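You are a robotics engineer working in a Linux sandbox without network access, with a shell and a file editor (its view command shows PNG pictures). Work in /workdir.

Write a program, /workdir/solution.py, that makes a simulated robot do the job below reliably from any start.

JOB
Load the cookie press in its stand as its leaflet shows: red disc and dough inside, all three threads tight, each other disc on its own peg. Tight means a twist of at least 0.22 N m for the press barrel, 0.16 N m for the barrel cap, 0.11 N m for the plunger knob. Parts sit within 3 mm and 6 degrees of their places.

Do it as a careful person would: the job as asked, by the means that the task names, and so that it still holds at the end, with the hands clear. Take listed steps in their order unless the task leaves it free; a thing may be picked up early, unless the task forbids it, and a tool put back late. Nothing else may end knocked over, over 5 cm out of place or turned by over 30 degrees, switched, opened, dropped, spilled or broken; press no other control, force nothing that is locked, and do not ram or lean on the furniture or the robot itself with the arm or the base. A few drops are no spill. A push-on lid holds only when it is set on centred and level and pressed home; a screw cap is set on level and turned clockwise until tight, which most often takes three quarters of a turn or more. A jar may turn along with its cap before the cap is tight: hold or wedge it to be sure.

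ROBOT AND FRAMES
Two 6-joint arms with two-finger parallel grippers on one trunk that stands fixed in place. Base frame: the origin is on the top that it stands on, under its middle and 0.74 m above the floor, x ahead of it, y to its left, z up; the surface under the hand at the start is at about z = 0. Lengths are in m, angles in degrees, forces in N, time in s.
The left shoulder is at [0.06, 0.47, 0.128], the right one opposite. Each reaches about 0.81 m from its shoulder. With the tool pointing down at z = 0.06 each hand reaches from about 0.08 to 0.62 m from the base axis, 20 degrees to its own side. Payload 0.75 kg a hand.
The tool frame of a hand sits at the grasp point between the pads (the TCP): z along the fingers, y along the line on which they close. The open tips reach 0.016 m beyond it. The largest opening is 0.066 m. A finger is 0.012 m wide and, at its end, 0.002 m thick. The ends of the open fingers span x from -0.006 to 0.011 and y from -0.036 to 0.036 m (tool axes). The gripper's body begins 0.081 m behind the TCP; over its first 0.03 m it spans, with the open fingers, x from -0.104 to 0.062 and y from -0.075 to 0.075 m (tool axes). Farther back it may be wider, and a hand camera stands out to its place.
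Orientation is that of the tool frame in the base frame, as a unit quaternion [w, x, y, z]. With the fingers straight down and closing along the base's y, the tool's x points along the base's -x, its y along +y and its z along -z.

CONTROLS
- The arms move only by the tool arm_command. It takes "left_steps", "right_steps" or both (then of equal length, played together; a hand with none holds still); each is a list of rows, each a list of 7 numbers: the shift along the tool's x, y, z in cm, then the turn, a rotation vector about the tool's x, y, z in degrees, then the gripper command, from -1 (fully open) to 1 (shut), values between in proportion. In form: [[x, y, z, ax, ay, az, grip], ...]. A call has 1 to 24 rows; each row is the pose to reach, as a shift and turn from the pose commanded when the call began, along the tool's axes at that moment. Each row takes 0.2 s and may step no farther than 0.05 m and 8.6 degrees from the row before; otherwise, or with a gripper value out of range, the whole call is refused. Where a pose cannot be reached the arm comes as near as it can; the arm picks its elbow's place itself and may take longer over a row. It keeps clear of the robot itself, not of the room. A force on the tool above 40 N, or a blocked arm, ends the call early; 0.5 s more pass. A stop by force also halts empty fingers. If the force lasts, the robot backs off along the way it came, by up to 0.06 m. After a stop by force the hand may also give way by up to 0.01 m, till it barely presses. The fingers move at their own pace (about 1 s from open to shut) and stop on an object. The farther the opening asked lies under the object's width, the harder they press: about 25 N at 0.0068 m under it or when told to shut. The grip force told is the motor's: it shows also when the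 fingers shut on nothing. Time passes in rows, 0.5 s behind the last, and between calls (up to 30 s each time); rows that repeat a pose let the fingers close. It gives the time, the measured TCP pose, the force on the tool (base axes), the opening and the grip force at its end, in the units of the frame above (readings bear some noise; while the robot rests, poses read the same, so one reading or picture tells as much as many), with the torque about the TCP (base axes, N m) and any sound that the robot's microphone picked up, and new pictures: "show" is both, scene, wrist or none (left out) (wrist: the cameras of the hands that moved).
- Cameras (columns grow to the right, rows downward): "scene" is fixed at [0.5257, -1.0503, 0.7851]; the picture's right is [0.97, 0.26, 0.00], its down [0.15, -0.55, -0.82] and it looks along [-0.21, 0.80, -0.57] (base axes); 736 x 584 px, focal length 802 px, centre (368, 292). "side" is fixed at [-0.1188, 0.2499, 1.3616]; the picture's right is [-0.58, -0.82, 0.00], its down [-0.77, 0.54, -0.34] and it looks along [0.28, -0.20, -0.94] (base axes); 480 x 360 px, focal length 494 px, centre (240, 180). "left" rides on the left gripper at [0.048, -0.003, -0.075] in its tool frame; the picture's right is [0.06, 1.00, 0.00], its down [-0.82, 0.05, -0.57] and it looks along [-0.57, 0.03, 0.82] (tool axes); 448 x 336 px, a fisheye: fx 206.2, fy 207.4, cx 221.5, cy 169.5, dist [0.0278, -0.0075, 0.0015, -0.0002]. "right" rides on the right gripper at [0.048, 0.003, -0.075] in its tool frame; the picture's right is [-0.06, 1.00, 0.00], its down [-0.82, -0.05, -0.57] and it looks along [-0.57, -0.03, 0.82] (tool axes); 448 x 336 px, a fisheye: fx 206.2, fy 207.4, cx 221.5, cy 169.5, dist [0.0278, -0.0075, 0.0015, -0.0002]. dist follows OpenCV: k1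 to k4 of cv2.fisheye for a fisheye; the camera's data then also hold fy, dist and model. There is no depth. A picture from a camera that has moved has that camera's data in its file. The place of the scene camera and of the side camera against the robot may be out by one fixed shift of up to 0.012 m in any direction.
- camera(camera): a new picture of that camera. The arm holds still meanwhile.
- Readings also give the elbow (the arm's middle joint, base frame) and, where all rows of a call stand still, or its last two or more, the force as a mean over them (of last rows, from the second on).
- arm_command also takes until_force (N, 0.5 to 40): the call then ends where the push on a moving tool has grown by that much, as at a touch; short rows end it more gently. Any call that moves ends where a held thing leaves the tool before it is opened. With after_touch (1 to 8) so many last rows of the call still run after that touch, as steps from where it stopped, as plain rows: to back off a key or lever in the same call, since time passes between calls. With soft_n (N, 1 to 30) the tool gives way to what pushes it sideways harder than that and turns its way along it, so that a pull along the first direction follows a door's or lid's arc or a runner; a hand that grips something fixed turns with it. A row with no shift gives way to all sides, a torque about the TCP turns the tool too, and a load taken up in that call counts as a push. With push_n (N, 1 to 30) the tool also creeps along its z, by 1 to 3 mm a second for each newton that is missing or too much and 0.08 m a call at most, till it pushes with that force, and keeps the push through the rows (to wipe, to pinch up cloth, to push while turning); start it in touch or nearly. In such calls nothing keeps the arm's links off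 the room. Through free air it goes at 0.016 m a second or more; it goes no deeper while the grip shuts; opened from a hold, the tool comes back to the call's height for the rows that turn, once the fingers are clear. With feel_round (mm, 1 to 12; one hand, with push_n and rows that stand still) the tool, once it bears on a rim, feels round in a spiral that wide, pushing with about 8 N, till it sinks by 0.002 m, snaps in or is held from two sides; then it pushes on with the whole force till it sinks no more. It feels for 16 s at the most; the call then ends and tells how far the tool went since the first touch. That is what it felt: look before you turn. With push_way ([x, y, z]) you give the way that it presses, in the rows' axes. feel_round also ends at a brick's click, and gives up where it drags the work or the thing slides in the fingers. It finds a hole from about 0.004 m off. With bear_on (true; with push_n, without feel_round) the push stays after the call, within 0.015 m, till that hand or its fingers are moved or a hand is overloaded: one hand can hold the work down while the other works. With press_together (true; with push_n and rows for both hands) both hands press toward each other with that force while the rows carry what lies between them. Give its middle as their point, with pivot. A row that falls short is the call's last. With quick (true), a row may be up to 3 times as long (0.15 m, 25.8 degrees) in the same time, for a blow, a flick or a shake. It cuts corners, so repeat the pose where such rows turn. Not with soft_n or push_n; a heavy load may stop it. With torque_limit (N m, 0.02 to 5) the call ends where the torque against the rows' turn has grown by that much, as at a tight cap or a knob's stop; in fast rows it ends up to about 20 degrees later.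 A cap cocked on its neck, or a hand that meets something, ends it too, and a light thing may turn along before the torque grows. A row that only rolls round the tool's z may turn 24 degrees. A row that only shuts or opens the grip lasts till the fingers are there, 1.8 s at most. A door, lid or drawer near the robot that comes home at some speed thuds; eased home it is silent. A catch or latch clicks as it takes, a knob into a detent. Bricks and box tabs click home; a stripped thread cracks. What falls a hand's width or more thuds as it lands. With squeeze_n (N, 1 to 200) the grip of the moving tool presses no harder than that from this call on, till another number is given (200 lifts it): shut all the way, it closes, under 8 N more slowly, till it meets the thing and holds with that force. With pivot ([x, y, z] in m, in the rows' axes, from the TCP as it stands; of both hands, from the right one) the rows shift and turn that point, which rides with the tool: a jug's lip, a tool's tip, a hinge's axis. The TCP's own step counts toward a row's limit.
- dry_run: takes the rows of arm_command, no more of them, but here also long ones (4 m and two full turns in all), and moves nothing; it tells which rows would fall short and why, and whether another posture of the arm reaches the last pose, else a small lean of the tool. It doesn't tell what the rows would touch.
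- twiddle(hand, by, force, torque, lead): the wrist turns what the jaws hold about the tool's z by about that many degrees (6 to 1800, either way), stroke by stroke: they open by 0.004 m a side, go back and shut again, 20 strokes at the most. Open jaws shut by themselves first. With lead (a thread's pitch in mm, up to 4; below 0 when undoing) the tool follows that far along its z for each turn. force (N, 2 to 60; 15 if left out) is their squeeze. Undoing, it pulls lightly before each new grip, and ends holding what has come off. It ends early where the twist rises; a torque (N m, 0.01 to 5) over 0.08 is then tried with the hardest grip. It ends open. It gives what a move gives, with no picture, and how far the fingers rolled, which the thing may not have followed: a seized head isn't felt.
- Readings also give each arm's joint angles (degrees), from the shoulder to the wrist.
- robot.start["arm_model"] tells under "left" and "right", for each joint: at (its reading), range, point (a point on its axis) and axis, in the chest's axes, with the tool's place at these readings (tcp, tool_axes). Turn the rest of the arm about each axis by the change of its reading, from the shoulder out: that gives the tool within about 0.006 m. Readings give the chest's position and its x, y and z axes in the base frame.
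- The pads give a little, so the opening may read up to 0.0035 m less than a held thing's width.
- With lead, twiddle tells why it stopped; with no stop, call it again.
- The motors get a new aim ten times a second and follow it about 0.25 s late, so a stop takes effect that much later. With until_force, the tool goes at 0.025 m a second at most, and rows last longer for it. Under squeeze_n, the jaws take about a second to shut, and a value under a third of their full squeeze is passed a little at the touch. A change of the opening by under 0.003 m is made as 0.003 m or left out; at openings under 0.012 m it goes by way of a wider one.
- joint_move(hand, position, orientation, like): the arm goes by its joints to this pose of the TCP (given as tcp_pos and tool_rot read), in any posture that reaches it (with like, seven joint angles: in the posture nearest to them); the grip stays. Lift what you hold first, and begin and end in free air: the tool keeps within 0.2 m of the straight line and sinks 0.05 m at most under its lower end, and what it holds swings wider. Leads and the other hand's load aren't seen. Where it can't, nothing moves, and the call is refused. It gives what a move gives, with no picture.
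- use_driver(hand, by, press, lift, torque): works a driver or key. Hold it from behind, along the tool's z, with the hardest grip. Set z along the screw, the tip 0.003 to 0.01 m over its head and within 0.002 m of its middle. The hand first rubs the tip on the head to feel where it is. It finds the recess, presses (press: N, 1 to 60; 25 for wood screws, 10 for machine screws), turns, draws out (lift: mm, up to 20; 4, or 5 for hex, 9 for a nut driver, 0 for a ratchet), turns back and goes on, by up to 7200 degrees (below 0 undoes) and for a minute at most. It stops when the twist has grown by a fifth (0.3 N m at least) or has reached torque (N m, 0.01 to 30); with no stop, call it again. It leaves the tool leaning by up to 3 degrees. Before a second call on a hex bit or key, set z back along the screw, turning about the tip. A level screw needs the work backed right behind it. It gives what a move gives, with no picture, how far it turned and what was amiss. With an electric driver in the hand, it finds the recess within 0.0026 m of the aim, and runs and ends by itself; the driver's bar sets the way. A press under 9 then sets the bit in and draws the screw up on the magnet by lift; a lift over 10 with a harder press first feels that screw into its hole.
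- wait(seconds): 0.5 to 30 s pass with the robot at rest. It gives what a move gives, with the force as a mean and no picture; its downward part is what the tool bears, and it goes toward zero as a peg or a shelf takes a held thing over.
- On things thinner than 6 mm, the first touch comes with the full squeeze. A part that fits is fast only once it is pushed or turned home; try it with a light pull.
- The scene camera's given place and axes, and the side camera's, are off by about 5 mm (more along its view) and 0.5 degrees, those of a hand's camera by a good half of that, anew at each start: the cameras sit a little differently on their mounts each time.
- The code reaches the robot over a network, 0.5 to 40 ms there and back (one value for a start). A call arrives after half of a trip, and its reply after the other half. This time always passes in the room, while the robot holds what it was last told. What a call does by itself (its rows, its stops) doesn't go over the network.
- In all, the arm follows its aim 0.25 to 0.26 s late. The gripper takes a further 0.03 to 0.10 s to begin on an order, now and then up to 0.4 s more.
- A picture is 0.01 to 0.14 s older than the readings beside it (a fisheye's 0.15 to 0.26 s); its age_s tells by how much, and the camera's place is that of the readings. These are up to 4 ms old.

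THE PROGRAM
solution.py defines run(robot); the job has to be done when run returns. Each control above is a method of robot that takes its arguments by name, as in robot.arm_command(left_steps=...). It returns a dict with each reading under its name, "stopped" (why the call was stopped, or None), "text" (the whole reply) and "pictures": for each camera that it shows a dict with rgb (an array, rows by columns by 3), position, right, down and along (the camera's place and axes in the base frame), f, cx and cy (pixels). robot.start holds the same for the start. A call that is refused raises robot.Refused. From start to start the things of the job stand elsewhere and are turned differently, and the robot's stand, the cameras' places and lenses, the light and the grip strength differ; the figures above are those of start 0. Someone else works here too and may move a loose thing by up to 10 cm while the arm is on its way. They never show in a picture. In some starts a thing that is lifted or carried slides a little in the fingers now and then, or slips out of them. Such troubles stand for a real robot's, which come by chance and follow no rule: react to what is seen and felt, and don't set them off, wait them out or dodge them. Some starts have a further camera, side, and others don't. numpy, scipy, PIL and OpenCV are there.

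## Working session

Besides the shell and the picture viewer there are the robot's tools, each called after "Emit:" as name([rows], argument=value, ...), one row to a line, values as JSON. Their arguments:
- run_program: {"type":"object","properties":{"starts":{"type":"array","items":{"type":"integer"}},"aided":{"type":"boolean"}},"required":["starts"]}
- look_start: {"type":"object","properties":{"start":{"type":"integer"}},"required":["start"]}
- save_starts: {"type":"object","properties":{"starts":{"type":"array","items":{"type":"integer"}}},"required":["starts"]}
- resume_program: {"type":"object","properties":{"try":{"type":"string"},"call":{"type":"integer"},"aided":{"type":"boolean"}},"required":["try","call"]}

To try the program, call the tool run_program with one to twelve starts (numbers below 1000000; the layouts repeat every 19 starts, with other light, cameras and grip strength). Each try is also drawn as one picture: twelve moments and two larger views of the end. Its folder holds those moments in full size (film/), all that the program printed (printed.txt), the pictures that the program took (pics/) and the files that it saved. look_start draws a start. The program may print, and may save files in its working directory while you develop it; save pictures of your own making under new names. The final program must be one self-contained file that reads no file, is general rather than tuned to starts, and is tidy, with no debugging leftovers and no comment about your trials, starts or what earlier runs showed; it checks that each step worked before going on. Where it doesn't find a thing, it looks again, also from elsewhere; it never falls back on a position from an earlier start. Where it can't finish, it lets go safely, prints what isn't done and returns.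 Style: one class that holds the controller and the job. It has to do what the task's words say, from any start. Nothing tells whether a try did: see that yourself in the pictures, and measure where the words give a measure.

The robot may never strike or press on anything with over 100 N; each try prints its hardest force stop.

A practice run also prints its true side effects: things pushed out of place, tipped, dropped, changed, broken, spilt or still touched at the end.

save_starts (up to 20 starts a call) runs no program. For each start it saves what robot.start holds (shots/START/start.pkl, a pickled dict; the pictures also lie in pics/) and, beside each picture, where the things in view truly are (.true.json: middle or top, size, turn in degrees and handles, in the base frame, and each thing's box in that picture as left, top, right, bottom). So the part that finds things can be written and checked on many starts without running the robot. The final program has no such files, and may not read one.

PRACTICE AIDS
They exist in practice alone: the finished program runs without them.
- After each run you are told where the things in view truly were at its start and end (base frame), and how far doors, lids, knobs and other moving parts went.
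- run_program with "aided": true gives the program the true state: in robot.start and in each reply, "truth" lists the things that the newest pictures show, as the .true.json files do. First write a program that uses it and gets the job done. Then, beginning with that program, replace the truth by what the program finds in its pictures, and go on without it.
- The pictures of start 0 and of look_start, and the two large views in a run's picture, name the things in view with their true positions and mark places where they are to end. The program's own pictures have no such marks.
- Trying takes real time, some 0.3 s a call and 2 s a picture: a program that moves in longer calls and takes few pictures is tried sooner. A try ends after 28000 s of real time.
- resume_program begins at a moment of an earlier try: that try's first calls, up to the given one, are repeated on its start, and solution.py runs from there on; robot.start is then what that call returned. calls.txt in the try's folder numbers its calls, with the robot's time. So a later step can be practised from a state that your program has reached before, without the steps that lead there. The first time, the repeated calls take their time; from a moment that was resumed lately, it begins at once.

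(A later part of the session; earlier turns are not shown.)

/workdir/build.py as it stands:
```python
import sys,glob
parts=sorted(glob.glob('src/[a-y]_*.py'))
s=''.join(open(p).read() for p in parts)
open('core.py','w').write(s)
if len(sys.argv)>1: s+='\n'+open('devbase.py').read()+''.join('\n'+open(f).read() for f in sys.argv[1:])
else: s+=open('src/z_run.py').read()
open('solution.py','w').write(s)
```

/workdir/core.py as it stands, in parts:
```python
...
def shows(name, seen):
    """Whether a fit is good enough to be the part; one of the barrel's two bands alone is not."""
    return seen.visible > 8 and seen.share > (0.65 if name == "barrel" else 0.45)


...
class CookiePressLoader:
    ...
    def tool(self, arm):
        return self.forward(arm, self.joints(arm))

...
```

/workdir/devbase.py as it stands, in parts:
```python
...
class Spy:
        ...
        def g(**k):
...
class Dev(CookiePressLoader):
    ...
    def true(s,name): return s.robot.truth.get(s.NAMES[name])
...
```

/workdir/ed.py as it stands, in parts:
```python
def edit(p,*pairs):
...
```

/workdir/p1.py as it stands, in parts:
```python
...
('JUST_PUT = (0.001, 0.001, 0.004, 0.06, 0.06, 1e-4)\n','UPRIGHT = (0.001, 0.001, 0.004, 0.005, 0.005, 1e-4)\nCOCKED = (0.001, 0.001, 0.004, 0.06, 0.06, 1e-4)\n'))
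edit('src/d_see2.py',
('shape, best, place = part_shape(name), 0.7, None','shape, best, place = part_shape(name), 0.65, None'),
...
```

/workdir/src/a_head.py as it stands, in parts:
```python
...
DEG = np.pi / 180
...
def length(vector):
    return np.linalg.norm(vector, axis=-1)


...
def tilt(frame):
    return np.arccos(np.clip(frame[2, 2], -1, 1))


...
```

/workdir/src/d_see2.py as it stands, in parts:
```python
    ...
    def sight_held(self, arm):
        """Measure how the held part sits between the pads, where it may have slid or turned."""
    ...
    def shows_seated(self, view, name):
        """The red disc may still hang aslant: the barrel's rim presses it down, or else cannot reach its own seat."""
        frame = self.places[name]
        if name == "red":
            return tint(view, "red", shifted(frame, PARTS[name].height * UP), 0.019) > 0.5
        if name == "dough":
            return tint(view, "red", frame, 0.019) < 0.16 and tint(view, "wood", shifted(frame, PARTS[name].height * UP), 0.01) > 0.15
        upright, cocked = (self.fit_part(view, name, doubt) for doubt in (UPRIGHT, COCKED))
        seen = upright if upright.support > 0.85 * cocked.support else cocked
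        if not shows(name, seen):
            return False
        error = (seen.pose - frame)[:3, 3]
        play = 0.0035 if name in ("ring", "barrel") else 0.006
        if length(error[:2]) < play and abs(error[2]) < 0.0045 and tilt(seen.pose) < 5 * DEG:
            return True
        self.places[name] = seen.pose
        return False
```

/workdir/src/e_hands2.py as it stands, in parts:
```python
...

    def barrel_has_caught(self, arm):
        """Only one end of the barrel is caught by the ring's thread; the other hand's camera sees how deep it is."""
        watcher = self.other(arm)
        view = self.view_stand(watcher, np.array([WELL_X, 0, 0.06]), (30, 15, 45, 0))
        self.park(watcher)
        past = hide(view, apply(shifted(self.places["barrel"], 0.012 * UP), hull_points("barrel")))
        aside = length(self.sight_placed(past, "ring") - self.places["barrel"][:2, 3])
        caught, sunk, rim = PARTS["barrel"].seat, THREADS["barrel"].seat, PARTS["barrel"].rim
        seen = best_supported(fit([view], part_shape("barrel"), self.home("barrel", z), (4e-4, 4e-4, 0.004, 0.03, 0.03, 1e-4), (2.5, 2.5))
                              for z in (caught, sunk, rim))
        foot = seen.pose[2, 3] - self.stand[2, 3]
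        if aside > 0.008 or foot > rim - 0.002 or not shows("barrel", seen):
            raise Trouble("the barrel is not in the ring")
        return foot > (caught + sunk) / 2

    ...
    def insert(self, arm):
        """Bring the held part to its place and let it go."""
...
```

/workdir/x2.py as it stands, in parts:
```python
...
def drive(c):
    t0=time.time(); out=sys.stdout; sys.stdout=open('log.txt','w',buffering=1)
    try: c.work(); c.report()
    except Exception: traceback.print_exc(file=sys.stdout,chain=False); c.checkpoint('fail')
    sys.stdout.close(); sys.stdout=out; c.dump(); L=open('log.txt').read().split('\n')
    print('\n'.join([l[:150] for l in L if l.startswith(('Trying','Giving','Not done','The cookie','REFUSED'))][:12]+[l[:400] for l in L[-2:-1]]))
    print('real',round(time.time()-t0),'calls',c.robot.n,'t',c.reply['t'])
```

```bash
cd /workdir && cat src/b_vision.py src/b_vision2.py
```

```text
# ---------------------------------------------------------------- cameras

def project(view, points):
    """Pixels of points in a fisheye picture."""
    local = (points - view.pose[:3, 3]) @ view.pose[:3, :3]
    radius = np.hypot(local[..., 0], local[..., 1]) + 1e-12
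    angle = np.arctan2(radius, local[..., 2])
    bent = angle * np.polyval(view.lens, np.minimum(angle, 1.6) ** 2)
    return view.centre + view.focal * local[..., :2] * (bent / radius)[..., None]


def sample(image, pixels):
    """Bilinear samples of an image at a two-dimensional array of pixels; zero outside it."""
    pixels = pixels.astype(np.float32)
    return cv2.remap(image, pixels[..., 0], pixels[..., 1], cv2.INTER_LINEAR)


def blurred(image, sigma):
    return cv2.GaussianBlur(image, (0, 0), sigma)


def open_pixels(view, tool, gap):
    """One where the picture shows the room, zero on the fingers and outside the lens's circle."""
    rows, columns = view.rgb.shape[:2]
    mask = np.zeros((rows, columns), np.uint8)
    cv2.circle(mask, tuple(int(c) for c in view.centre), int(1.1 * view.focal[0]), 1, -1)
    corners = FINGER_OUTLINE + (0, gap / 2, 0)
    outline = np.linspace(corners, np.roll(corners, -1, 0), 8, axis=1).reshape(-1, 3)
    for side in (-1, 1):
        cv2.fillPoly(mask, [project(view, apply(tool, outline * (1, side, 1))).round().astype(np.int32)], 0)
    return cv2.erode(mask, np.ones((2 * view.margin + 1,) * 2, np.uint8)).astype(np.float32)


def balanced(rgb, free):
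    """The picture with its greys made neutral."""
    rgb = rgb.astype(np.float32)
    pixels = rgb[::3, ::3][free[::3, ::3] > 0]
    greys = pixels[(np.ptp(pixels, axis=1) < 0.2 * pixels.max(1)) & (pixels.max(1) < 245) & (pixels.min(1) > 50)]
    if len(greys) < 200:
        return rgb
    tint = np.median(greys / greys.mean(1, keepdims=True), axis=0)
    return (rgb / tint).astype(np.float32)


def channel(view, name):
    """An image that is bright where the picture has the named colour; for "any", the picture itself."""
    r, g, b = view.rgb[..., 0], view.rgb[..., 1], view.rgb[..., 2]
    return {"light": lambda: (r + g + b) / 3, "dark": lambda: -(r + g + b) / 3, "wood": lambda: r - b,
            "red": lambda: r - 1.5 * g + 0.5 * b, "green": lambda: g - np.maximum(r, b), "blue": lambda: b - g,
            "yellow": lambda: np.minimum(r, g) - b, "steel": lambda: b, "any": lambda: view.rgb}[name]()


def hide(view, points):
    """The same view with the outline of some points masked."""
    hull = cv2.convexHull(project(view, points).round().astype(np.int32))
    cover = cv2.dilate(cv2.fillConvexPoly(np.zeros_like(view.free), hull, 1), np.ones((5, 5)))
    return SimpleNamespace(**{**vars(view), "free": view.free * (1 - cover)})


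def hull_points(name):
    """Points that enclose a part."""
    part = PARTS[name]
    profile = np.array(PROFILES[name]) / 1e3 if name in PROFILES else [(part.radius, 0), (part.radius, part.height)]
    return np.vstack([circle(radius, z, None, count=16).points for radius, z in profile])


def tint(view, colour, frame, radius):
    """How strongly a level circle has a colour, in the median."""
    pixels = project(view, apply(frame, circle(radius, 0, None, count=24).points))[None]
    return np.median(sample(channel(view, colour), pixels) / (sample(channel(view, "light"), pixels) + 10))


# ---------------------------------------------------------------- fitting shapes to edges
# A shape is a function from the eye's place in its own frame to the curves that show from
# there. A curve runs so that its colour lies on the left, seen from the eye.

def curve(points, tangents, colour, weight=1.0):
    return SimpleNamespace(points=points, tangents=tangents, colour=colour, weight=weight)


def line(start, end, colour, weight=1.0, spacing=0.005):
    start, end = np.array(start, float), np.array(end, float)
    count = max(2, int(length(end - start) / spacing))
    points = start + (np.arange(count)[:, None] + 0.5) / count * (end - start)
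    return curve(points, np.tile(end - start, (count, 1)), colour, weight)


def circle(radius, z, colour, inside=True, weight=1.0, centre=(0, 0), shown=None, count=60):
    """A circle seen from above, with its colour inside or outside; `shown` picks points by place and outward way."""
    angles = np.arange(count) * 2 * np.pi / count
    outward = np.c_[np.cos(angles), np.sin(angles), np.zeros(count)]
    points = radius * outward + (*centre, z)
    keep = shown(points, outward) if shown else slice(None)
    return curve(points[keep], np.cross(UP, outward)[keep] * (1 if inside else -1), colour, weight)


def outline(eye, profile, colour, weight=1.0):
    """The outline of a solid turned about z; its profile (radius, z in mm) runs from foot to top."""
    profile = np.array([(0, profile[0][1]), *profile, (0, profile[-1][1])]) / 1e3
    normals = np.diff(profile, axis=0)[:, ::-1] * (1, -1)

    def facing(points, outward, k):
        return ((eye - points) * (normals[k, 0] * outward + normals[k, 1] * UP)).sum(1) > 0

    curves = [circle(*profile[k], colour, upper, weight, count=int(16 + 1600 * profile[k, 0]),
                     shown=lambda p, o: (facing(p, o, k) == upper) & (facing(p, o, k - 1) != upper))
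              for k in range(1, len(profile) - 1) for upper in (True, False)]
    for low, high, normal in zip(profile[1:-2], profile[2:-1], normals[1:-1]):
        cosine = (low[0] - normal[1] / normal[0] * (eye[2] - low[1])) / (length(eye[:2]) + 1e-9)
        for side in (1, -1) if abs(cosine) < 1 else ():
            outward = turn_z(heading(eye) + side * np.arccos(cosine))[:, 0]
            ends = [radius * outward + z * UP for radius, z in (low, high)]
            curves.append(line(*ends[::side], colour, weight, 0.004))
    heights = np.linspace(0, profile[-1, 1], 30)
    radii = np.interp(heights, *profile[1:-1, ::-1].T, left=0)
    for each in curves:
        rays = (eye - each.points)[:, None]
        crossings = each.points[:, None] + rays * ((heights - each.points[:, 2:]) / (rays[..., 2] + 1e-9))[..., None]
        bare = (length(crossings[..., :2]) > radii - 1e-4).all(1)
        each.points, each.tangents = each.points[bare], each.tangents[bare]
    return curves


def stand_shape(eye):
    corners = np.c_[STAND_HALF * [(-1, -1), (1, -1), (1, 1), (-1, 1)], np.full(4, STAND_TOP)]
    curves = []
    for start, end in zip(corners, np.roll(corners, -1, 0)):
        facing = (eye - start) @ np.cross(end - start, UP) / length(end - start) / length(eye)
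        if not 0 < facing < 0.15:
            curves.append(line(start, end, "wood"))
        if facing > 0.15:
            curves.append(line(start * (1, 1, 0), end * (1, 1, 0), "wood", 0.2))
    curves.append(circle(WELL_RADIUS, STAND_TOP, "light", inside=False, centre=(WELL_X, 0), count=48))
    return curves + [circle(BOSS_RADIUS, BOSS_TOP, "light", weight=0.5, centre=peg, count=20) for peg in PEGS.values()]


def part_shape(name):
    """The edges by which a part is known."""
    def near(points, outward, eye):
        return ((eye - points) * outward).sum(1) > 0.3 * length(eye - points)

    def ring(eye):
        def past_rim(points, _):
            return length((points + (eye - points) * 0.0175 / (eye[2] - 0.0025))[:, :2]) < 0.026

        return [circle(0.0305, 0.019, "steel"), circle(0.0275, 0.019, "steel", inside=False),
                circle(0.0207, 0.0025, "any", inside=False, shown=past_rim)]

    def barrel(eye):
        return [circle(0.0265, z + 0.0017 * way, "dark", way < 0, shown=lambda p, o: near(p, o, eye))
                for z in (0.018, 0.082) for way in (-1, 1)]

    def plunger(eye):
        return outline(eye, PROFILES["plunger"], "any") + [circle(0.0036, 0.0775, "any", shown=lambda p, o: near(p, o, eye), count=24)]

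    def cap(eye):
        return outline(eye, PROFILES["cap"], "red") + [circle(0.0065, 0.017, "red", inside=False, count=16)]

    colour = {"dough": "wood", "knob": "dark"}.get(name, name)
    return {"ring": ring, "barrel": barrel, "plunger": plunger, "cap": cap}.get(name, lambda eye: outline(eye, PROFILES[name], colour))


def rod_shape(eye):
    """The sides of the plunger's rod, where they show against the cap."""
    return [curve(each.points, -each.tangents, "red") for each in outline(eye, [(5.8, 51), (5.8, 75.5)], "red")[-2:]]


def held_dough_shape(way, gap):
    """The dough between the pads: flattened to `gap` along a unit vector, and shaded by the hand."""
    share = max(0.99 - gap / (2 * PARTS["dough"].radius), 0)
    return lambda eye: [curve(each.points - share * np.outer(each.points @ way, way), each.tangents, each.colour)
                        for each in outline(eye, PROFILES["dough"], "any")]


def find_edges(view, shape, frame, reach):
    """For each point of a shape: the strongest edge within `reach` pixels across its curve."""
    steps = np.arange(-reach - 1, reach + 1.01, 0.5)
    images, found = {}, [(np.zeros((0, 3)), np.zeros((0, 2)), np.zeros((0, 2)), np.zeros(0), np.zeros(0))]
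    for each in shape(apply(inverse(frame), view.pose[:3, 3])):
        if not len(each.points):
            continue
        if each.colour not in images:
            images[each.colour] = blurred(channel(view, each.colour), max(0.5, reach / 10))
        pixels = project(view, apply(frame, each.points))
        along = project(view, apply(frame, each.points + 1e-4 * each.tangents)) - pixels
        along /= length(along)[:, None] + 1e-15
        across = along[:, ::-1] * (-1, 1)
        probes = pixels[:, None] + steps[:, None] * across[:, None]
        profile = sum(sample(images[each.colour], probes + k * along[:, None]) for k in (-1, 0, 1)) / 3
        slope = (profile[:, :-4] - profile[:, 4:]) / 2
        free = sample(view.free, probes)[:, 2:-2] > 0.99
        slope = (length(slope) / 2 if each.colour == "any" else slope) * free
        peak = np.argmax(slope * np.exp(-0.5 * (steps[2:-2] / reach) ** 2), axis=1)
        inner = np.clip(peak, 1, slope.shape[1] - 2)
        before, top, after = (slope[np.arange(len(peak)), inner + k] for k in (-1, 0, 1))
        offset = steps[inner + 2] + np.clip(0.25 * (before - after) / np.minimum(before - 2 * top + after, -1e-6), -0.4, 0.4)
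        visible = free[:, slope.shape[1] // 2] * each.weight
        strength = np.clip((top - 1.2) / 5, 0, 1) * (peak == inner) * (before > 0) * (after > 0)
        found.append((each.points, pixels + offset[:, None] * across, across, visible, strength))
    return [np.concatenate(column) for column in zip(*found)]


def fit(views, shape, frame, doubt, reaches=(8, 4, 2.5, 2.5), pivot=None):
    """Move a shape's pose till its curves lie on the pictures' edges.

    `doubt` is the spread of the first guess: three shifts and three turns in the frame `pivot`.
    `share` in the result is the part of the visible outline that fits.
    """
    pivot = pose(frame[:3, 3]) if pivot is None else pivot
    local = inverse(pivot) @ frame
    prior = 1 / np.asarray(doubt, float) ** 2
    x = np.zeros(6)
    for reach in reaches:
        edges = [(view, *find_edges(view, shape, pivot @ nudge(x) @ local, reach)) for view in views]
        visible, strength = (np.concatenate([each[k] for each in edges]) for k in (4, 5))

        def misses(x):
            moved = pivot @ nudge(x) @ local
            return np.concatenate([((project(view, apply(moved, points)) - pixels) * across).sum(1)
                                   for view, points, pixels, across, _, _ in edges])

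        miss = misses(x)
        slopes = np.stack([(misses(x + 1e-5 * e) - miss) / 1e-5 for e in np.eye(6)], axis=1)
        step = np.zeros(6)
        for scale in reach * np.array([0.8, 0.5, 0.3, 0.2, 0.2]):
            weights = visible * strength / (1 + ((miss + slopes @ step) / scale) ** 2) / (0.25 * reach) ** 2
            information = slopes.T @ (slopes * weights[:, None])
            step = -np.linalg.solve(information + np.diag(prior), slopes.T @ (weights * miss) + prior * x)
        x = x + step
    tolerance = 0.7 + 0.06 / min(length((view.pose - frame)[:3, 3]) for view in views)
    support = (visible * np.minimum(2 * strength, 1) * (np.abs(misses(x)) < tolerance)).sum()
    return SimpleNamespace(pose=pivot @ nudge(x) @ local, information=information, support=support,
                           share=support / max(visible.sum(), 1), visible=visible.sum())


def best_supported(fits):
    return max(fits, key=lambda each: each.support)


def shows(name, seen):
    """Whether a fit is good enough to be the part; one of the barrel's two bands alone is not."""
    return seen.visible > 8 and seen.share > (0.65 if name == "barrel" else 0.45)


# ---------------------------------------------------------------- searching the table

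def table_grid(cell, z, bounds=TABLE):
    x, y = np.meshgrid(*(np.arange(bounds[0][k], bounds[1][k], cell) for k in (0, 1)))
    return np.stack([x, y, np.full(x.shape, z)], axis=-1)


def kernel_grid(cell, radius):
    steps = np.arange(-int(radius / cell), int(radius / cell) + 1) * cell
    return np.meshgrid(steps, steps)


def matched(image, kernel):
    return cv2.filter2D(image.astype(np.float32), -1, kernel.astype(np.float32), borderType=cv2.BORDER_CONSTANT)


def is_wood(rgb):
    r, g, b = rgb[..., 0], rgb[..., 1], rgb[..., 2]
    return (r - b > 0.3 * r + 4) & (g - b > 0.3 * (r - b)) & (g - b < 0.72 * (r - b))


def stand_guess(view):
    """The pose at which the stand's top covers the most wood in one picture, up to a half turn."""
    cell = 0.005
    grid = table_grid(cell, STAND_TOP)
    pixels = project(view, grid)
    wood = np.where(is_wood(sample(view.rgb, pixels)), 1.0, -1.0) * (sample(view.free, pixels) > 0.99)
    x, y = kernel_grid(cell, 0.16)
    best, guess = -np.inf, None
    for yaw in np.arange(0, 180, 4) * DEG:
        beyond = np.maximum(np.abs(x * np.cos(yaw) + y * np.sin(yaw)) - STAND_HALF[0],
                            np.abs(y * np.cos(yaw) - x * np.sin(yaw)) - STAND_HALF[1])
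        score = matched(wood, (beyond < 0) - 0.7 * ((beyond > 0) & (beyond < 0.02)))
        if score.max() > best:
            best, guess = score.max(), on_table(*grid.reshape(-1, 3)[score.argmax(), :2], yaw)
    return guess


def leaflet_shape(eye):
    foot = np.array([[0, LEAFLET_HALF_WIDTH, 0], [0, -LEAFLET_HALF_WIDTH, 0]])
    rise = 0.2 * np.array([LEAFLET_DEPTH, 0, LEAFLET_HEIGHT])
    return [line(foot[0], foot[1], "light", spacing=0.02), line(foot[0] + rise, foot[0], "light", spacing=0.012),
            line(foot[1], foot[1] + rise, "light", spacing=0.012)]


def likely_poses(views, shape, rest, yaws=(0,), bounds=TABLE, cell=0.002, count=4):
    """Where on the table the pictures agree best with a shape that rests in the pose `rest`, best first."""
    curves = shape(apply(inverse(rest), UP))
    marks = [(each.colour.replace("any", "light"), point, np.cross(UP, rest[:3, :3] @ tangent)) for each in curves
             for point, tangent in zip(apply(rest, each.points), each.tangents)]
    marks = [mark for mark in marks if length(mark[2]) > 1e-6]
    marks = marks[::1 + len(marks) // 36]
    border = int(max(length(point[:2]) for _, point, _ in marks) / cell) + 3
    padded = bounds + border * cell * np.array([[-1], [1]])
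    grid = table_grid(cell, 0, padded)[border:-border, border:-border]
    rows, columns = grid.shape[:2]
    scores, weights = np.zeros((len(yaws), rows, columns), np.float32), np.full((rows, columns), 0.05, np.float32)

    def window(image, shift):
        column, row = np.round(shift[:2] / cell).astype(int) + border
        return image[row:row + rows, column:column + columns]

    for view in views:
        planes = {}
        for colour, z in {(colour, round(point[2], 3)) for colour, point, _ in marks}:
            pixels = project(view, table_grid(cell, z, padded))
            image = sample(blurred(channel(view, colour), 0.6), pixels)
            planes[colour, z] = [cv2.Sobel(image, -1, *order, scale=1 / 8) * (sample(view.free, pixels) > 0.99)
                                 for order in ((1, 0), (0, 1))]
        weight = sample(view.free, project(view, grid + rest[2, 3] * UP)) * (0.3 / length(grid - view.pose[:3, 3])) ** 4
        weights += weight
        for score, yaw in zip(scores, yaws):
            total = np.zeros((rows, columns), np.float32)
            for colour, point, inward in marks:
                way = turn_z(yaw) @ inward / length(inward)
                along_x, along_y = (window(image, turn_z(yaw) @ point) for image in planes[colour, round(point[2], 3)])
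                across = cv2.addWeighted(along_x, way[0], along_y, way[1], 0)
                along = cv2.addWeighted(along_x, way[1], along_y, -way[0], 0)
                total += np.clip((across - np.abs(along)) / 4, 0, 1)
            score += weight * cv2.dilate(total, np.ones((3, 3))) / len(marks)
    scores /= weights
    poses = []
    for _ in range(count):
        turned, row, column = np.unravel_index(scores.argmax(), scores.shape)
        poses.append((scores.max(), on_table(*grid[row, column, :2], yaws[turned]) @ rest))
        scores[:, length(grid - grid[row, column]) < 0.02] = 0
    return poses
```

```bash
cd /workdir && diff -r src_bak_071 src; cat t69.py; cat ed.py; cat lib2.py; ls runs | tail -30
```

```text
diff -r src_bak_071/a_head.py src/a_head.py
43,45c43,45
< STAND_TOP = 0.026
< WELL_X, WELL_RADIUS, WELL_FLOOR = -0.068, 0.032, 0.022
< BOSS_RADIUS, BOSS_TOP, PEG_TOP = 0.014, 0.0365, 0.055
---
> STAND_TOP = 0.0273
> WELL_X, WELL_RADIUS = -0.068, 0.032
> BOSS_RADIUS, BOSS_TOP, PEG_TOP = 0.014, 0.0378, 0.055
50c50,51
< # Over the table, its foot meets what receives it at `rim`, is let go at `release` and rests at `seat`.
---
> # Over the table, its foot meets what receives it at `rim`, has entered below `inside`, is let go
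> # at `release` and rests at `seat`.
52c53
<     ("radius", "height", "grip", "width", "opening", "rim", "release", "seat"), np.array(sizes) / 1e3)))
---
>     ("radius", "height", "grip", "width", "opening", "rim", "inside", "release", "seat"), np.array(sizes) / 1e3)))
54,63c55,64
<         ("ring", "stand", 31, 20, 14, 62, 66, 26, 22, 22),
<         ("red", "ring", 26, 6, 8, 52, 58, 42, 41, 25),
<         ("barrel", "ring", 26.5, 100, 65, 53, 66, 42, 36, 36),
<         ("dough", "barrel", 21.5, 60, 52, 41, 56, 131, 91, 31),
<         ("plunger", "barrel", 23, 90, 68, 12, 40, 131, 91, 91),
<         ("cap", "barrel", 31, 17, 9, 62, 66, 131, 124, 124),
<         ("knob", "plunger", 20, 31, 21, 40, 56, 181, 177, 177),
<         ("blue", "stand", 26, 6, 5, 52, 58, 55, 38, 38),
<         ("green", "stand", 26, 6, 5, 52, 58, 55, 38, 38),
<         ("yellow", "stand", 26, 6, 5, 52, 58, 55, 38, 38))}
---
>         ("ring", "stand", 31, 20, 14, 62, 66, 28, 26.5, 22, 22),
>         ("red", "ring", 26, 6, 8, 52, 58, 42, 37.5, 42, 25),
>         ("barrel", "ring", 26.5, 100, 65, 53, 66, 42, 39, 36, 36),
>         ("dough", "barrel", 21.5, 60, 52, 41, 56, 131, 125, 91, 31),
>         ("plunger", "barrel", 23, 90, 68, 12, 40, 131, 125, 91, 91),
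>         ("cap", "barrel", 31, 17, 9, 62, 66, 131, 128, 124, 124),
>         ("knob", "plunger", 20, 31, 21, 40, 56, 181, 181.5, 177, 177),
>         ("blue", "stand", 26, 6, 5, 52, 58, 55, 49, 38, 38),
>         ("green", "stand", 26, 6, 5, 52, 58, 55, 49, 38, 38),
>         ("yellow", "stand", 26, 6, 5, 52, 58, 55, 49, 38, 38))}
70a72,74
> # How a part enters a close fit: its lean, and how far its low edge first keeps off the wall and then dips past the rim.
> EASING = {"ring": (12 * DEG, 0.003, 0.0045), "red": (18 * DEG, 0.005, 0.009), "barrel": (12 * DEG, 0.005, 0.009),
>           "plunger": (8 * DEG, 0.003, 0.006), "cap": (8 * DEG, 0.003, 0.006)}
79c83
<     "barrel": SimpleNamespace(grip=0.085, turns=1.5, seat=0.031, torque=0.36, readings=2, base="ring", height=0.038,
---
>     "barrel": SimpleNamespace(grip=0.085, turns=1.5, seat=0.031, torque=0.36, readings=2, base="ring", height=0.039,
83c87
<     "knob": SimpleNamespace(grip=0.021, turns=6.0, seat=0.170, torque=0.055, readings=8, base="plunger", height=0.151,
---
>     "knob": SimpleNamespace(grip=0.021, turns=6.0, seat=0.170, torque=0.055, readings=8, base="plunger", height=0.152,
diff -r src_bak_071/b_vision.py src/b_vision.py
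146c146
<             return length((points + (eye - points) * 0.0167 / (eye[2] - 0.0033))[:, :2]) < 0.026
---
>             return length((points + (eye - points) * 0.0175 / (eye[2] - 0.0025))[:, :2]) < 0.026
148,149c148,149
<         return [circle(0.0301, 0.02, "steel"), circle(0.0272, 0.02, "steel", inside=False),
<                 circle(0.0204, 0.0033, "any", inside=False, shown=past_rim)]
---
>         return [circle(0.0305, 0.019, "steel"), circle(0.0275, 0.019, "steel", inside=False),
>                 circle(0.0207, 0.0025, "any", inside=False, shown=past_rim)]
diff -r src_bak_071/e_hands2.py src/e_hands2.py
159c159,160
<         `tool` has the held part upright with its foot at the rim.
---
>         `tool` has the held part upright with its foot at the rim. The fingers don't fit into the ring
>         beside the red disc, so that is left leaning, with its low half inside.
161,165c162,165
<         part, foot = PARTS[arm.held], apply(tool, arm.grasp[:3, 3])
<         outward = -1 if arm.held == "cap" else 1
<         lean, dip = (12 * DEG, 0.0035) if arm.held in ("ring", "red") else (8 * DEG, 0.006)
<         keys = np.array([(lean, -0.003, 0.004), (lean, -0.003, -0.7 * dip), (lean, 0.0015, -dip),
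<                          (0, 0.0015, -min(dip, depth)), (0, 0.0005, -depth)])
---
>         name, foot = arm.held, apply(tool, arm.grasp[:3, 3])
>         (lean, back, dip), outward = EASING[name], -1 if name == "cap" else 1
>         keys = [(lean, -back, 0.004), (lean, -back, -0.7 * dip), (lean, 0.0015, -dip)]
>         keys += [] if name == "red" else [(0, 0.0015, -min(dip, depth)), (0, 0.0005, -depth)]
168,170c168,170
<         for way in np.cross(tool[:3, 1], UP) * [[1], [-1]]:
<             poses = [shifted(about(foot + part.radius * way, angle * np.cross(UP, way)) @ tool, outward * slide * way + z * UP)
<                      for angle, slide, z in keys]
---
>         for share, way in product((1, 0.65), np.cross(tool[:3, 1], UP) * [[1], [-1]]):
>             poses = [shifted(about(foot + PARTS[name].radius * way, share * angle * np.cross(UP, way)) @ tool,
>                              outward * slide * way + z * UP) for angle, slide, z in keys]
173,174c173,174
<                 room = self.clearance(arm, path[8:9], [arm.held, *self.placed], landing=True)[0]
<                 options.append((min(room, 0.02) + 0.01 * path[0][2], poses[0], path))
---
>                 room = self.clearance(arm, path[8:9], [name, *self.placed], landing=True)[0]
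>                 options.append((min(room, 0.02) + 0.01 * path[0][2] + 0.1 * share, poses, path))
176,179c176,180
<             return self.glide(arm, shifted(tool, -depth * UP), 0.002, free=False)
<         _, first, path = max(options, key=lambda option: option[0])
<         self.settle(arm, first, 0.001, point=arm.grasp[:3, 3])
<         return self.follow(arm, path[1:], free=False)
---
>             return self.sink(arm, shifted(tool, -depth * UP), 0.002)
>         _, poses, path = max(options, key=lambda option: option[0])
>         self.settle(arm, poses[0], 0.001, point=arm.grasp[:3, 3])
>         self.follow(arm, path[1:], free=False)
>         return self.sink(arm, poses[-1], 0.002)
198c199,208
<         self.sink(arm, shifted(tool, (floor - rim) * UP), 0.002)
---
>             self.sink(arm, shifted(tool, (floor - rim) * UP), 0.002)
>         foot = self.sight_foot(arm)
>         if name == "barrel" and foot > PARTS[name].inside:
>             self.lift(arm, 0.003)
>             self.send(arm, [arm.aim] * 4, push_n=10, feel_round=5, push_way=(-self.forward(arm, arm.aim)[2, :3]).tolist())
>             foot = self.sight_foot(arm)
>         return foot
> 
>     def sight_foot(self, arm):
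>         """The height at which the held part's foot shows; of the leaning red disc, its low edge."""
200c210,211
<         return self.places[name][2, 3] - self.stand[2, 3]
---
>         frame = self.places[arm.held]
>         return frame[2, 3] - self.stand[2, 3] - (PARTS["red"].radius * np.sin(tilt(frame)) if arm.held == "red" else 0)
246,247c257,258
<                 foot = self.enter(arm, yaw, offset, part.rim, floor, name in ("ring", "red", "barrel", "plunger", "cap"))
<             if foot < max(part.release + 0.0035, (part.rim + floor) / 2) and (name != "knob" or self.knob_has_caught(arm)):
---
>                 foot = self.enter(arm, yaw, offset, part.rim, floor, name in EASING)
>             if foot < part.inside and (name != "knob" or self.knob_has_caught(arm)):
271a283,287
>             elif name == "barrel":
>                 # A ring that has left the well hangs on the barrel's thread, and goes back with it.
>                 self.places["ring"] = self.home("ring", PARTS["ring"].seat)
>                 with suppress(Trouble):
>                     self.sight_placed(view, "ring")
from lib2 import *
ims=[]
c=CookiePressLoader.__new__(CookiePressLoader)
for run,start in((67,10),(67,12),(67,13),(67,15),(68,14),(68,17),(68,18),(68,32),(69,18),(69,24),(69,27),(69,35)):
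    d=load(run,start)
    for v in d['views']:
        if v.held=='red' and getattr(v,'seen',None) is not None and v.seen[2,3]<.047 and v.tag=='held':
            c.places=dict(v.places); c.places['red']=v.seen; w=c.without(v,['red'])
            f=best_supported(fit([w],part_shape('ring'),shifted(v.places['ring'],-.0013*UP),SEATED,r) for r in((5,2.5,2.5),(14,8,4,2.5,2.5)))
            Rh=turn_z(np.pi/2-heading(v.tool[:3,1])); T=np.array(v.truth['red disc']['centre'])-v.truth['nose ring']['centre']
            m=(Rh@(v.seen[:3,3]-apply(f.pose,.02*UP)))*1e3; b=(Rh@(v.seen[:3,3]-v.places['ring'][:3,3]))*1e3
            print(start,'seen',m.round(1),'believed',b[:2].round(1),'true',(Rh@T*1e3-(0,0,13)).round(1),f'{f.share:.2f}/{f.visible:.0f}','lean',round(180-tilt(v.tool)/DEG))
            sh=part_shape('ring')(apply(inverse(f.pose),v.pose[:3,3]))
            ims.append(crop(v,v.seen[:3,3],85,2,[(apply(f.pose,k.points),(0,255,0)) for k in sh[:2]],label=f'{start}'))
sheet(ims,4)
def edit(p,*pairs):
    p='/workdir/'+p; s=open(p).read()
    for a,b in pairs:
        if isinstance(a,tuple):
            i=s.index(a[0]); j=s.index(a[1],i) if a[1] else len(s); s=s[:i]+b+s[j:]
        else:
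            assert a in s,(p,a); s=s.replace(a,b)
    open(p,'w').write(s)
import gzip,pickle,sys,glob,numpy as np,cv2
from core import *
np.set_printoptions(suppress=True, linewidth=200, precision=2)
def rundir(n): return glob.glob(f'runs/{int(n):03d}_*')[0]
def loadrun(n):
    d=pickle.load(gzip.open(rundir(n)+'/dev.pkl.gz'))
    V=[]
    for v in d['views']:
        v=SimpleNamespace(**v); v.rgb=v.rgb.astype(np.float32); v.free=v.free.astype(np.float32); V.append(v)
    d['views']=V; return d
def sheet(ims,cols,out='v/a.png'):
    h=max(i.shape[0] for i in ims);w=max(i.shape[1] for i in ims); W=np.zeros((h*((len(ims)+cols-1)//cols),w*cols,3),np.uint8)
    for k,im in enumerate(ims): W[k//cols*h:k//cols*h+im.shape[0],k%cols*w:k%cols*w+im.shape[1]]=np.clip(im,0,255)
    cv2.imwrite(out,W[:,:,::-1])
def crop(v,P,half=60,scale=4,draw=None,label=None,gain=1):
    """zoomed crop round point P, upright; draw: list of (points,colour)"""
    c=project(v,np.array(P,float)); M=np.array([[-scale,0,scale*(c[0]+half)],[0,-scale,scale*(c[1]+half)]],float)
    im=cv2.warpAffine(np.clip(v.rgb*gain,0,255).astype(np.uint8),M,(int(2*half*scale),)*2,flags=cv2.INTER_CUBIC)
    for pts,col in draw or []:
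        if len(pts):
            for p in project(v,np.array(pts))@M[:,:2].T+M[:,2]: cv2.circle(im,(int(p[0]*16),int(p[1]*16)),14,col,-1,cv2.LINE_AA,4)
    if label: cv2.putText(im,str(label),(3,14),0,.5,(255,255,0),1,cv2.LINE_AA)
    return im
def load(run,start):
    d=pickle.load(gzip.open(f'runs/{int(run):03d}_start{start}/dev.pkl.gz')); V=[]
    for v in d['views']:
        v=SimpleNamespace(**v); v.rgb=v.rgb.astype(np.float32); v.free=v.free.astype(np.float32); V.append(v)
    d['views']=V; return d
NAMES=dict(stand='press stand',ring='nose ring',barrel='press barrel',dough='chilled dough log',plunger='press plunger',cap='barrel cap',knob='plunger knob',leaflet='press leaflet',red='red disc',blue='blue disc',green='green disc',yellow='yellow disc',saucer='white saucer',drainer='ribbed drainer')
060_start6
061_start8
062_start8
063_start8
064_start8
065_start8
066_start8
067_start10
067_start12
067_start13
067_start15
068_start14
068_start17
068_start18
068_start32
069_start18
069_start24
069_start27
069_start35
070_start18
071_start18
072_start24
072_start27
072_start38
072_start39
072_start40
072_start41
072_start42
072_start44
073_start24
```

```bash
cd /workdir && cp -r src src_bak_073 && cat > /tmp/e1.py <<'EOF'
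import sys; sys.path.insert(0,'/workdir')
from ed import edit
edit('src/a_head.py',
 ('("red", "ring", 26, 6, 8, 52, 58, 42, 37.5, 42, 25)','("red", "ring", 26, 6, 8, 52, 58, 42, 42.5, 40.5, 25)'),
 ('"red": (18 * DEG, 0.005, 0.009)','"red": (12 * DEG, 0.003, 0.0045)'))
edit('src/e_hands2.py',
 ('''        `tool` has the held part upright with its foot at the rim. The fingers don't fit into the ring
        beside the red disc, so that is left leaning, with its low half inside.
''','''        `tool` has the held part upright with its foot at the rim. The barrel goes in with its far edge first.
'''),
 ('''        keys = [(lean, -back, 0.004), (lean, -back, -0.7 * dip), (lean, 0.0015, -dip)]
        keys += [] if name == "red" else [(0, 0.0015, -min(dip, depth)), (0, 0.0005, -depth)]
''','''        keys = [(lean, -back, 0.004), (lean, -back, -0.7 * dip), (lean, 0.0015, -dip),
                (0, 0.0015, -min(dip, depth)), (0, 0.0005, -depth)]
'''),
 ('''                options.append((min(room, 0.02) + 0.01 * path[0][2] + 0.1 * share, poses, path))
''','''                leading = way @ tool[:3, 2] if name == "barrel" else 0
                options.append((min(room, 0.02) + 0.01 * path[0][2] + 0.1 * (share + leading), poses, path))
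'''),
 (('        foot = self.sight_foot(arm)\n        if name == "barrel" and foot >','    def barrel_has_caught'),
  '''        return self.sight_foot(arm)

    def sight_foot(self, arm):
        """The height at which the held part's foot shows."""
        self.sight_held(arm)
        return self.places[arm.held][2, 3] - self.stand[2, 3]

'''),
 ('return foot > (caught + sunk) / 2','return foot > (caught + 2 * sunk) / 3'))
edit('src/d_see2.py',
 ('''        if length(error[:2]) < play and abs(error[2]) < 0.0045 and tilt(seen.pose) < 5 * DEG:
''','''        sag = 0.0025 if name == "barrel" and name not in self.tight else 0.0045
        if length(error[:2]) < play and -sag < error[2] < 0.0045 and tilt(seen.pose) < 5 * DEG:
'''))
EOF
python3 /tmp/e1.py && cat > e16.py <<'EOF'
class Job(Job):
    def sight_foot(s,arm):
        r=super().sight_foot(arm); s.robot.camera(camera='scene'); t,g=s.true(arm.held),s.true('ring')
        if t and g: print('   FOOT',arm.held,round(r*1e3,1),'true',t['foot_top_z'],'tilt',t['tilt'],'rel',((np.array(t['centre'])-g['centre'])*1e3).round(1),'ring',g['foot_top_z'][0],g['tilt'])
        return r
def run(robot):
    drive(Job(robot))
EOF
python3 build.py x2.py e16.py && python3 -c "import solution"
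```

```text
(no output)
```

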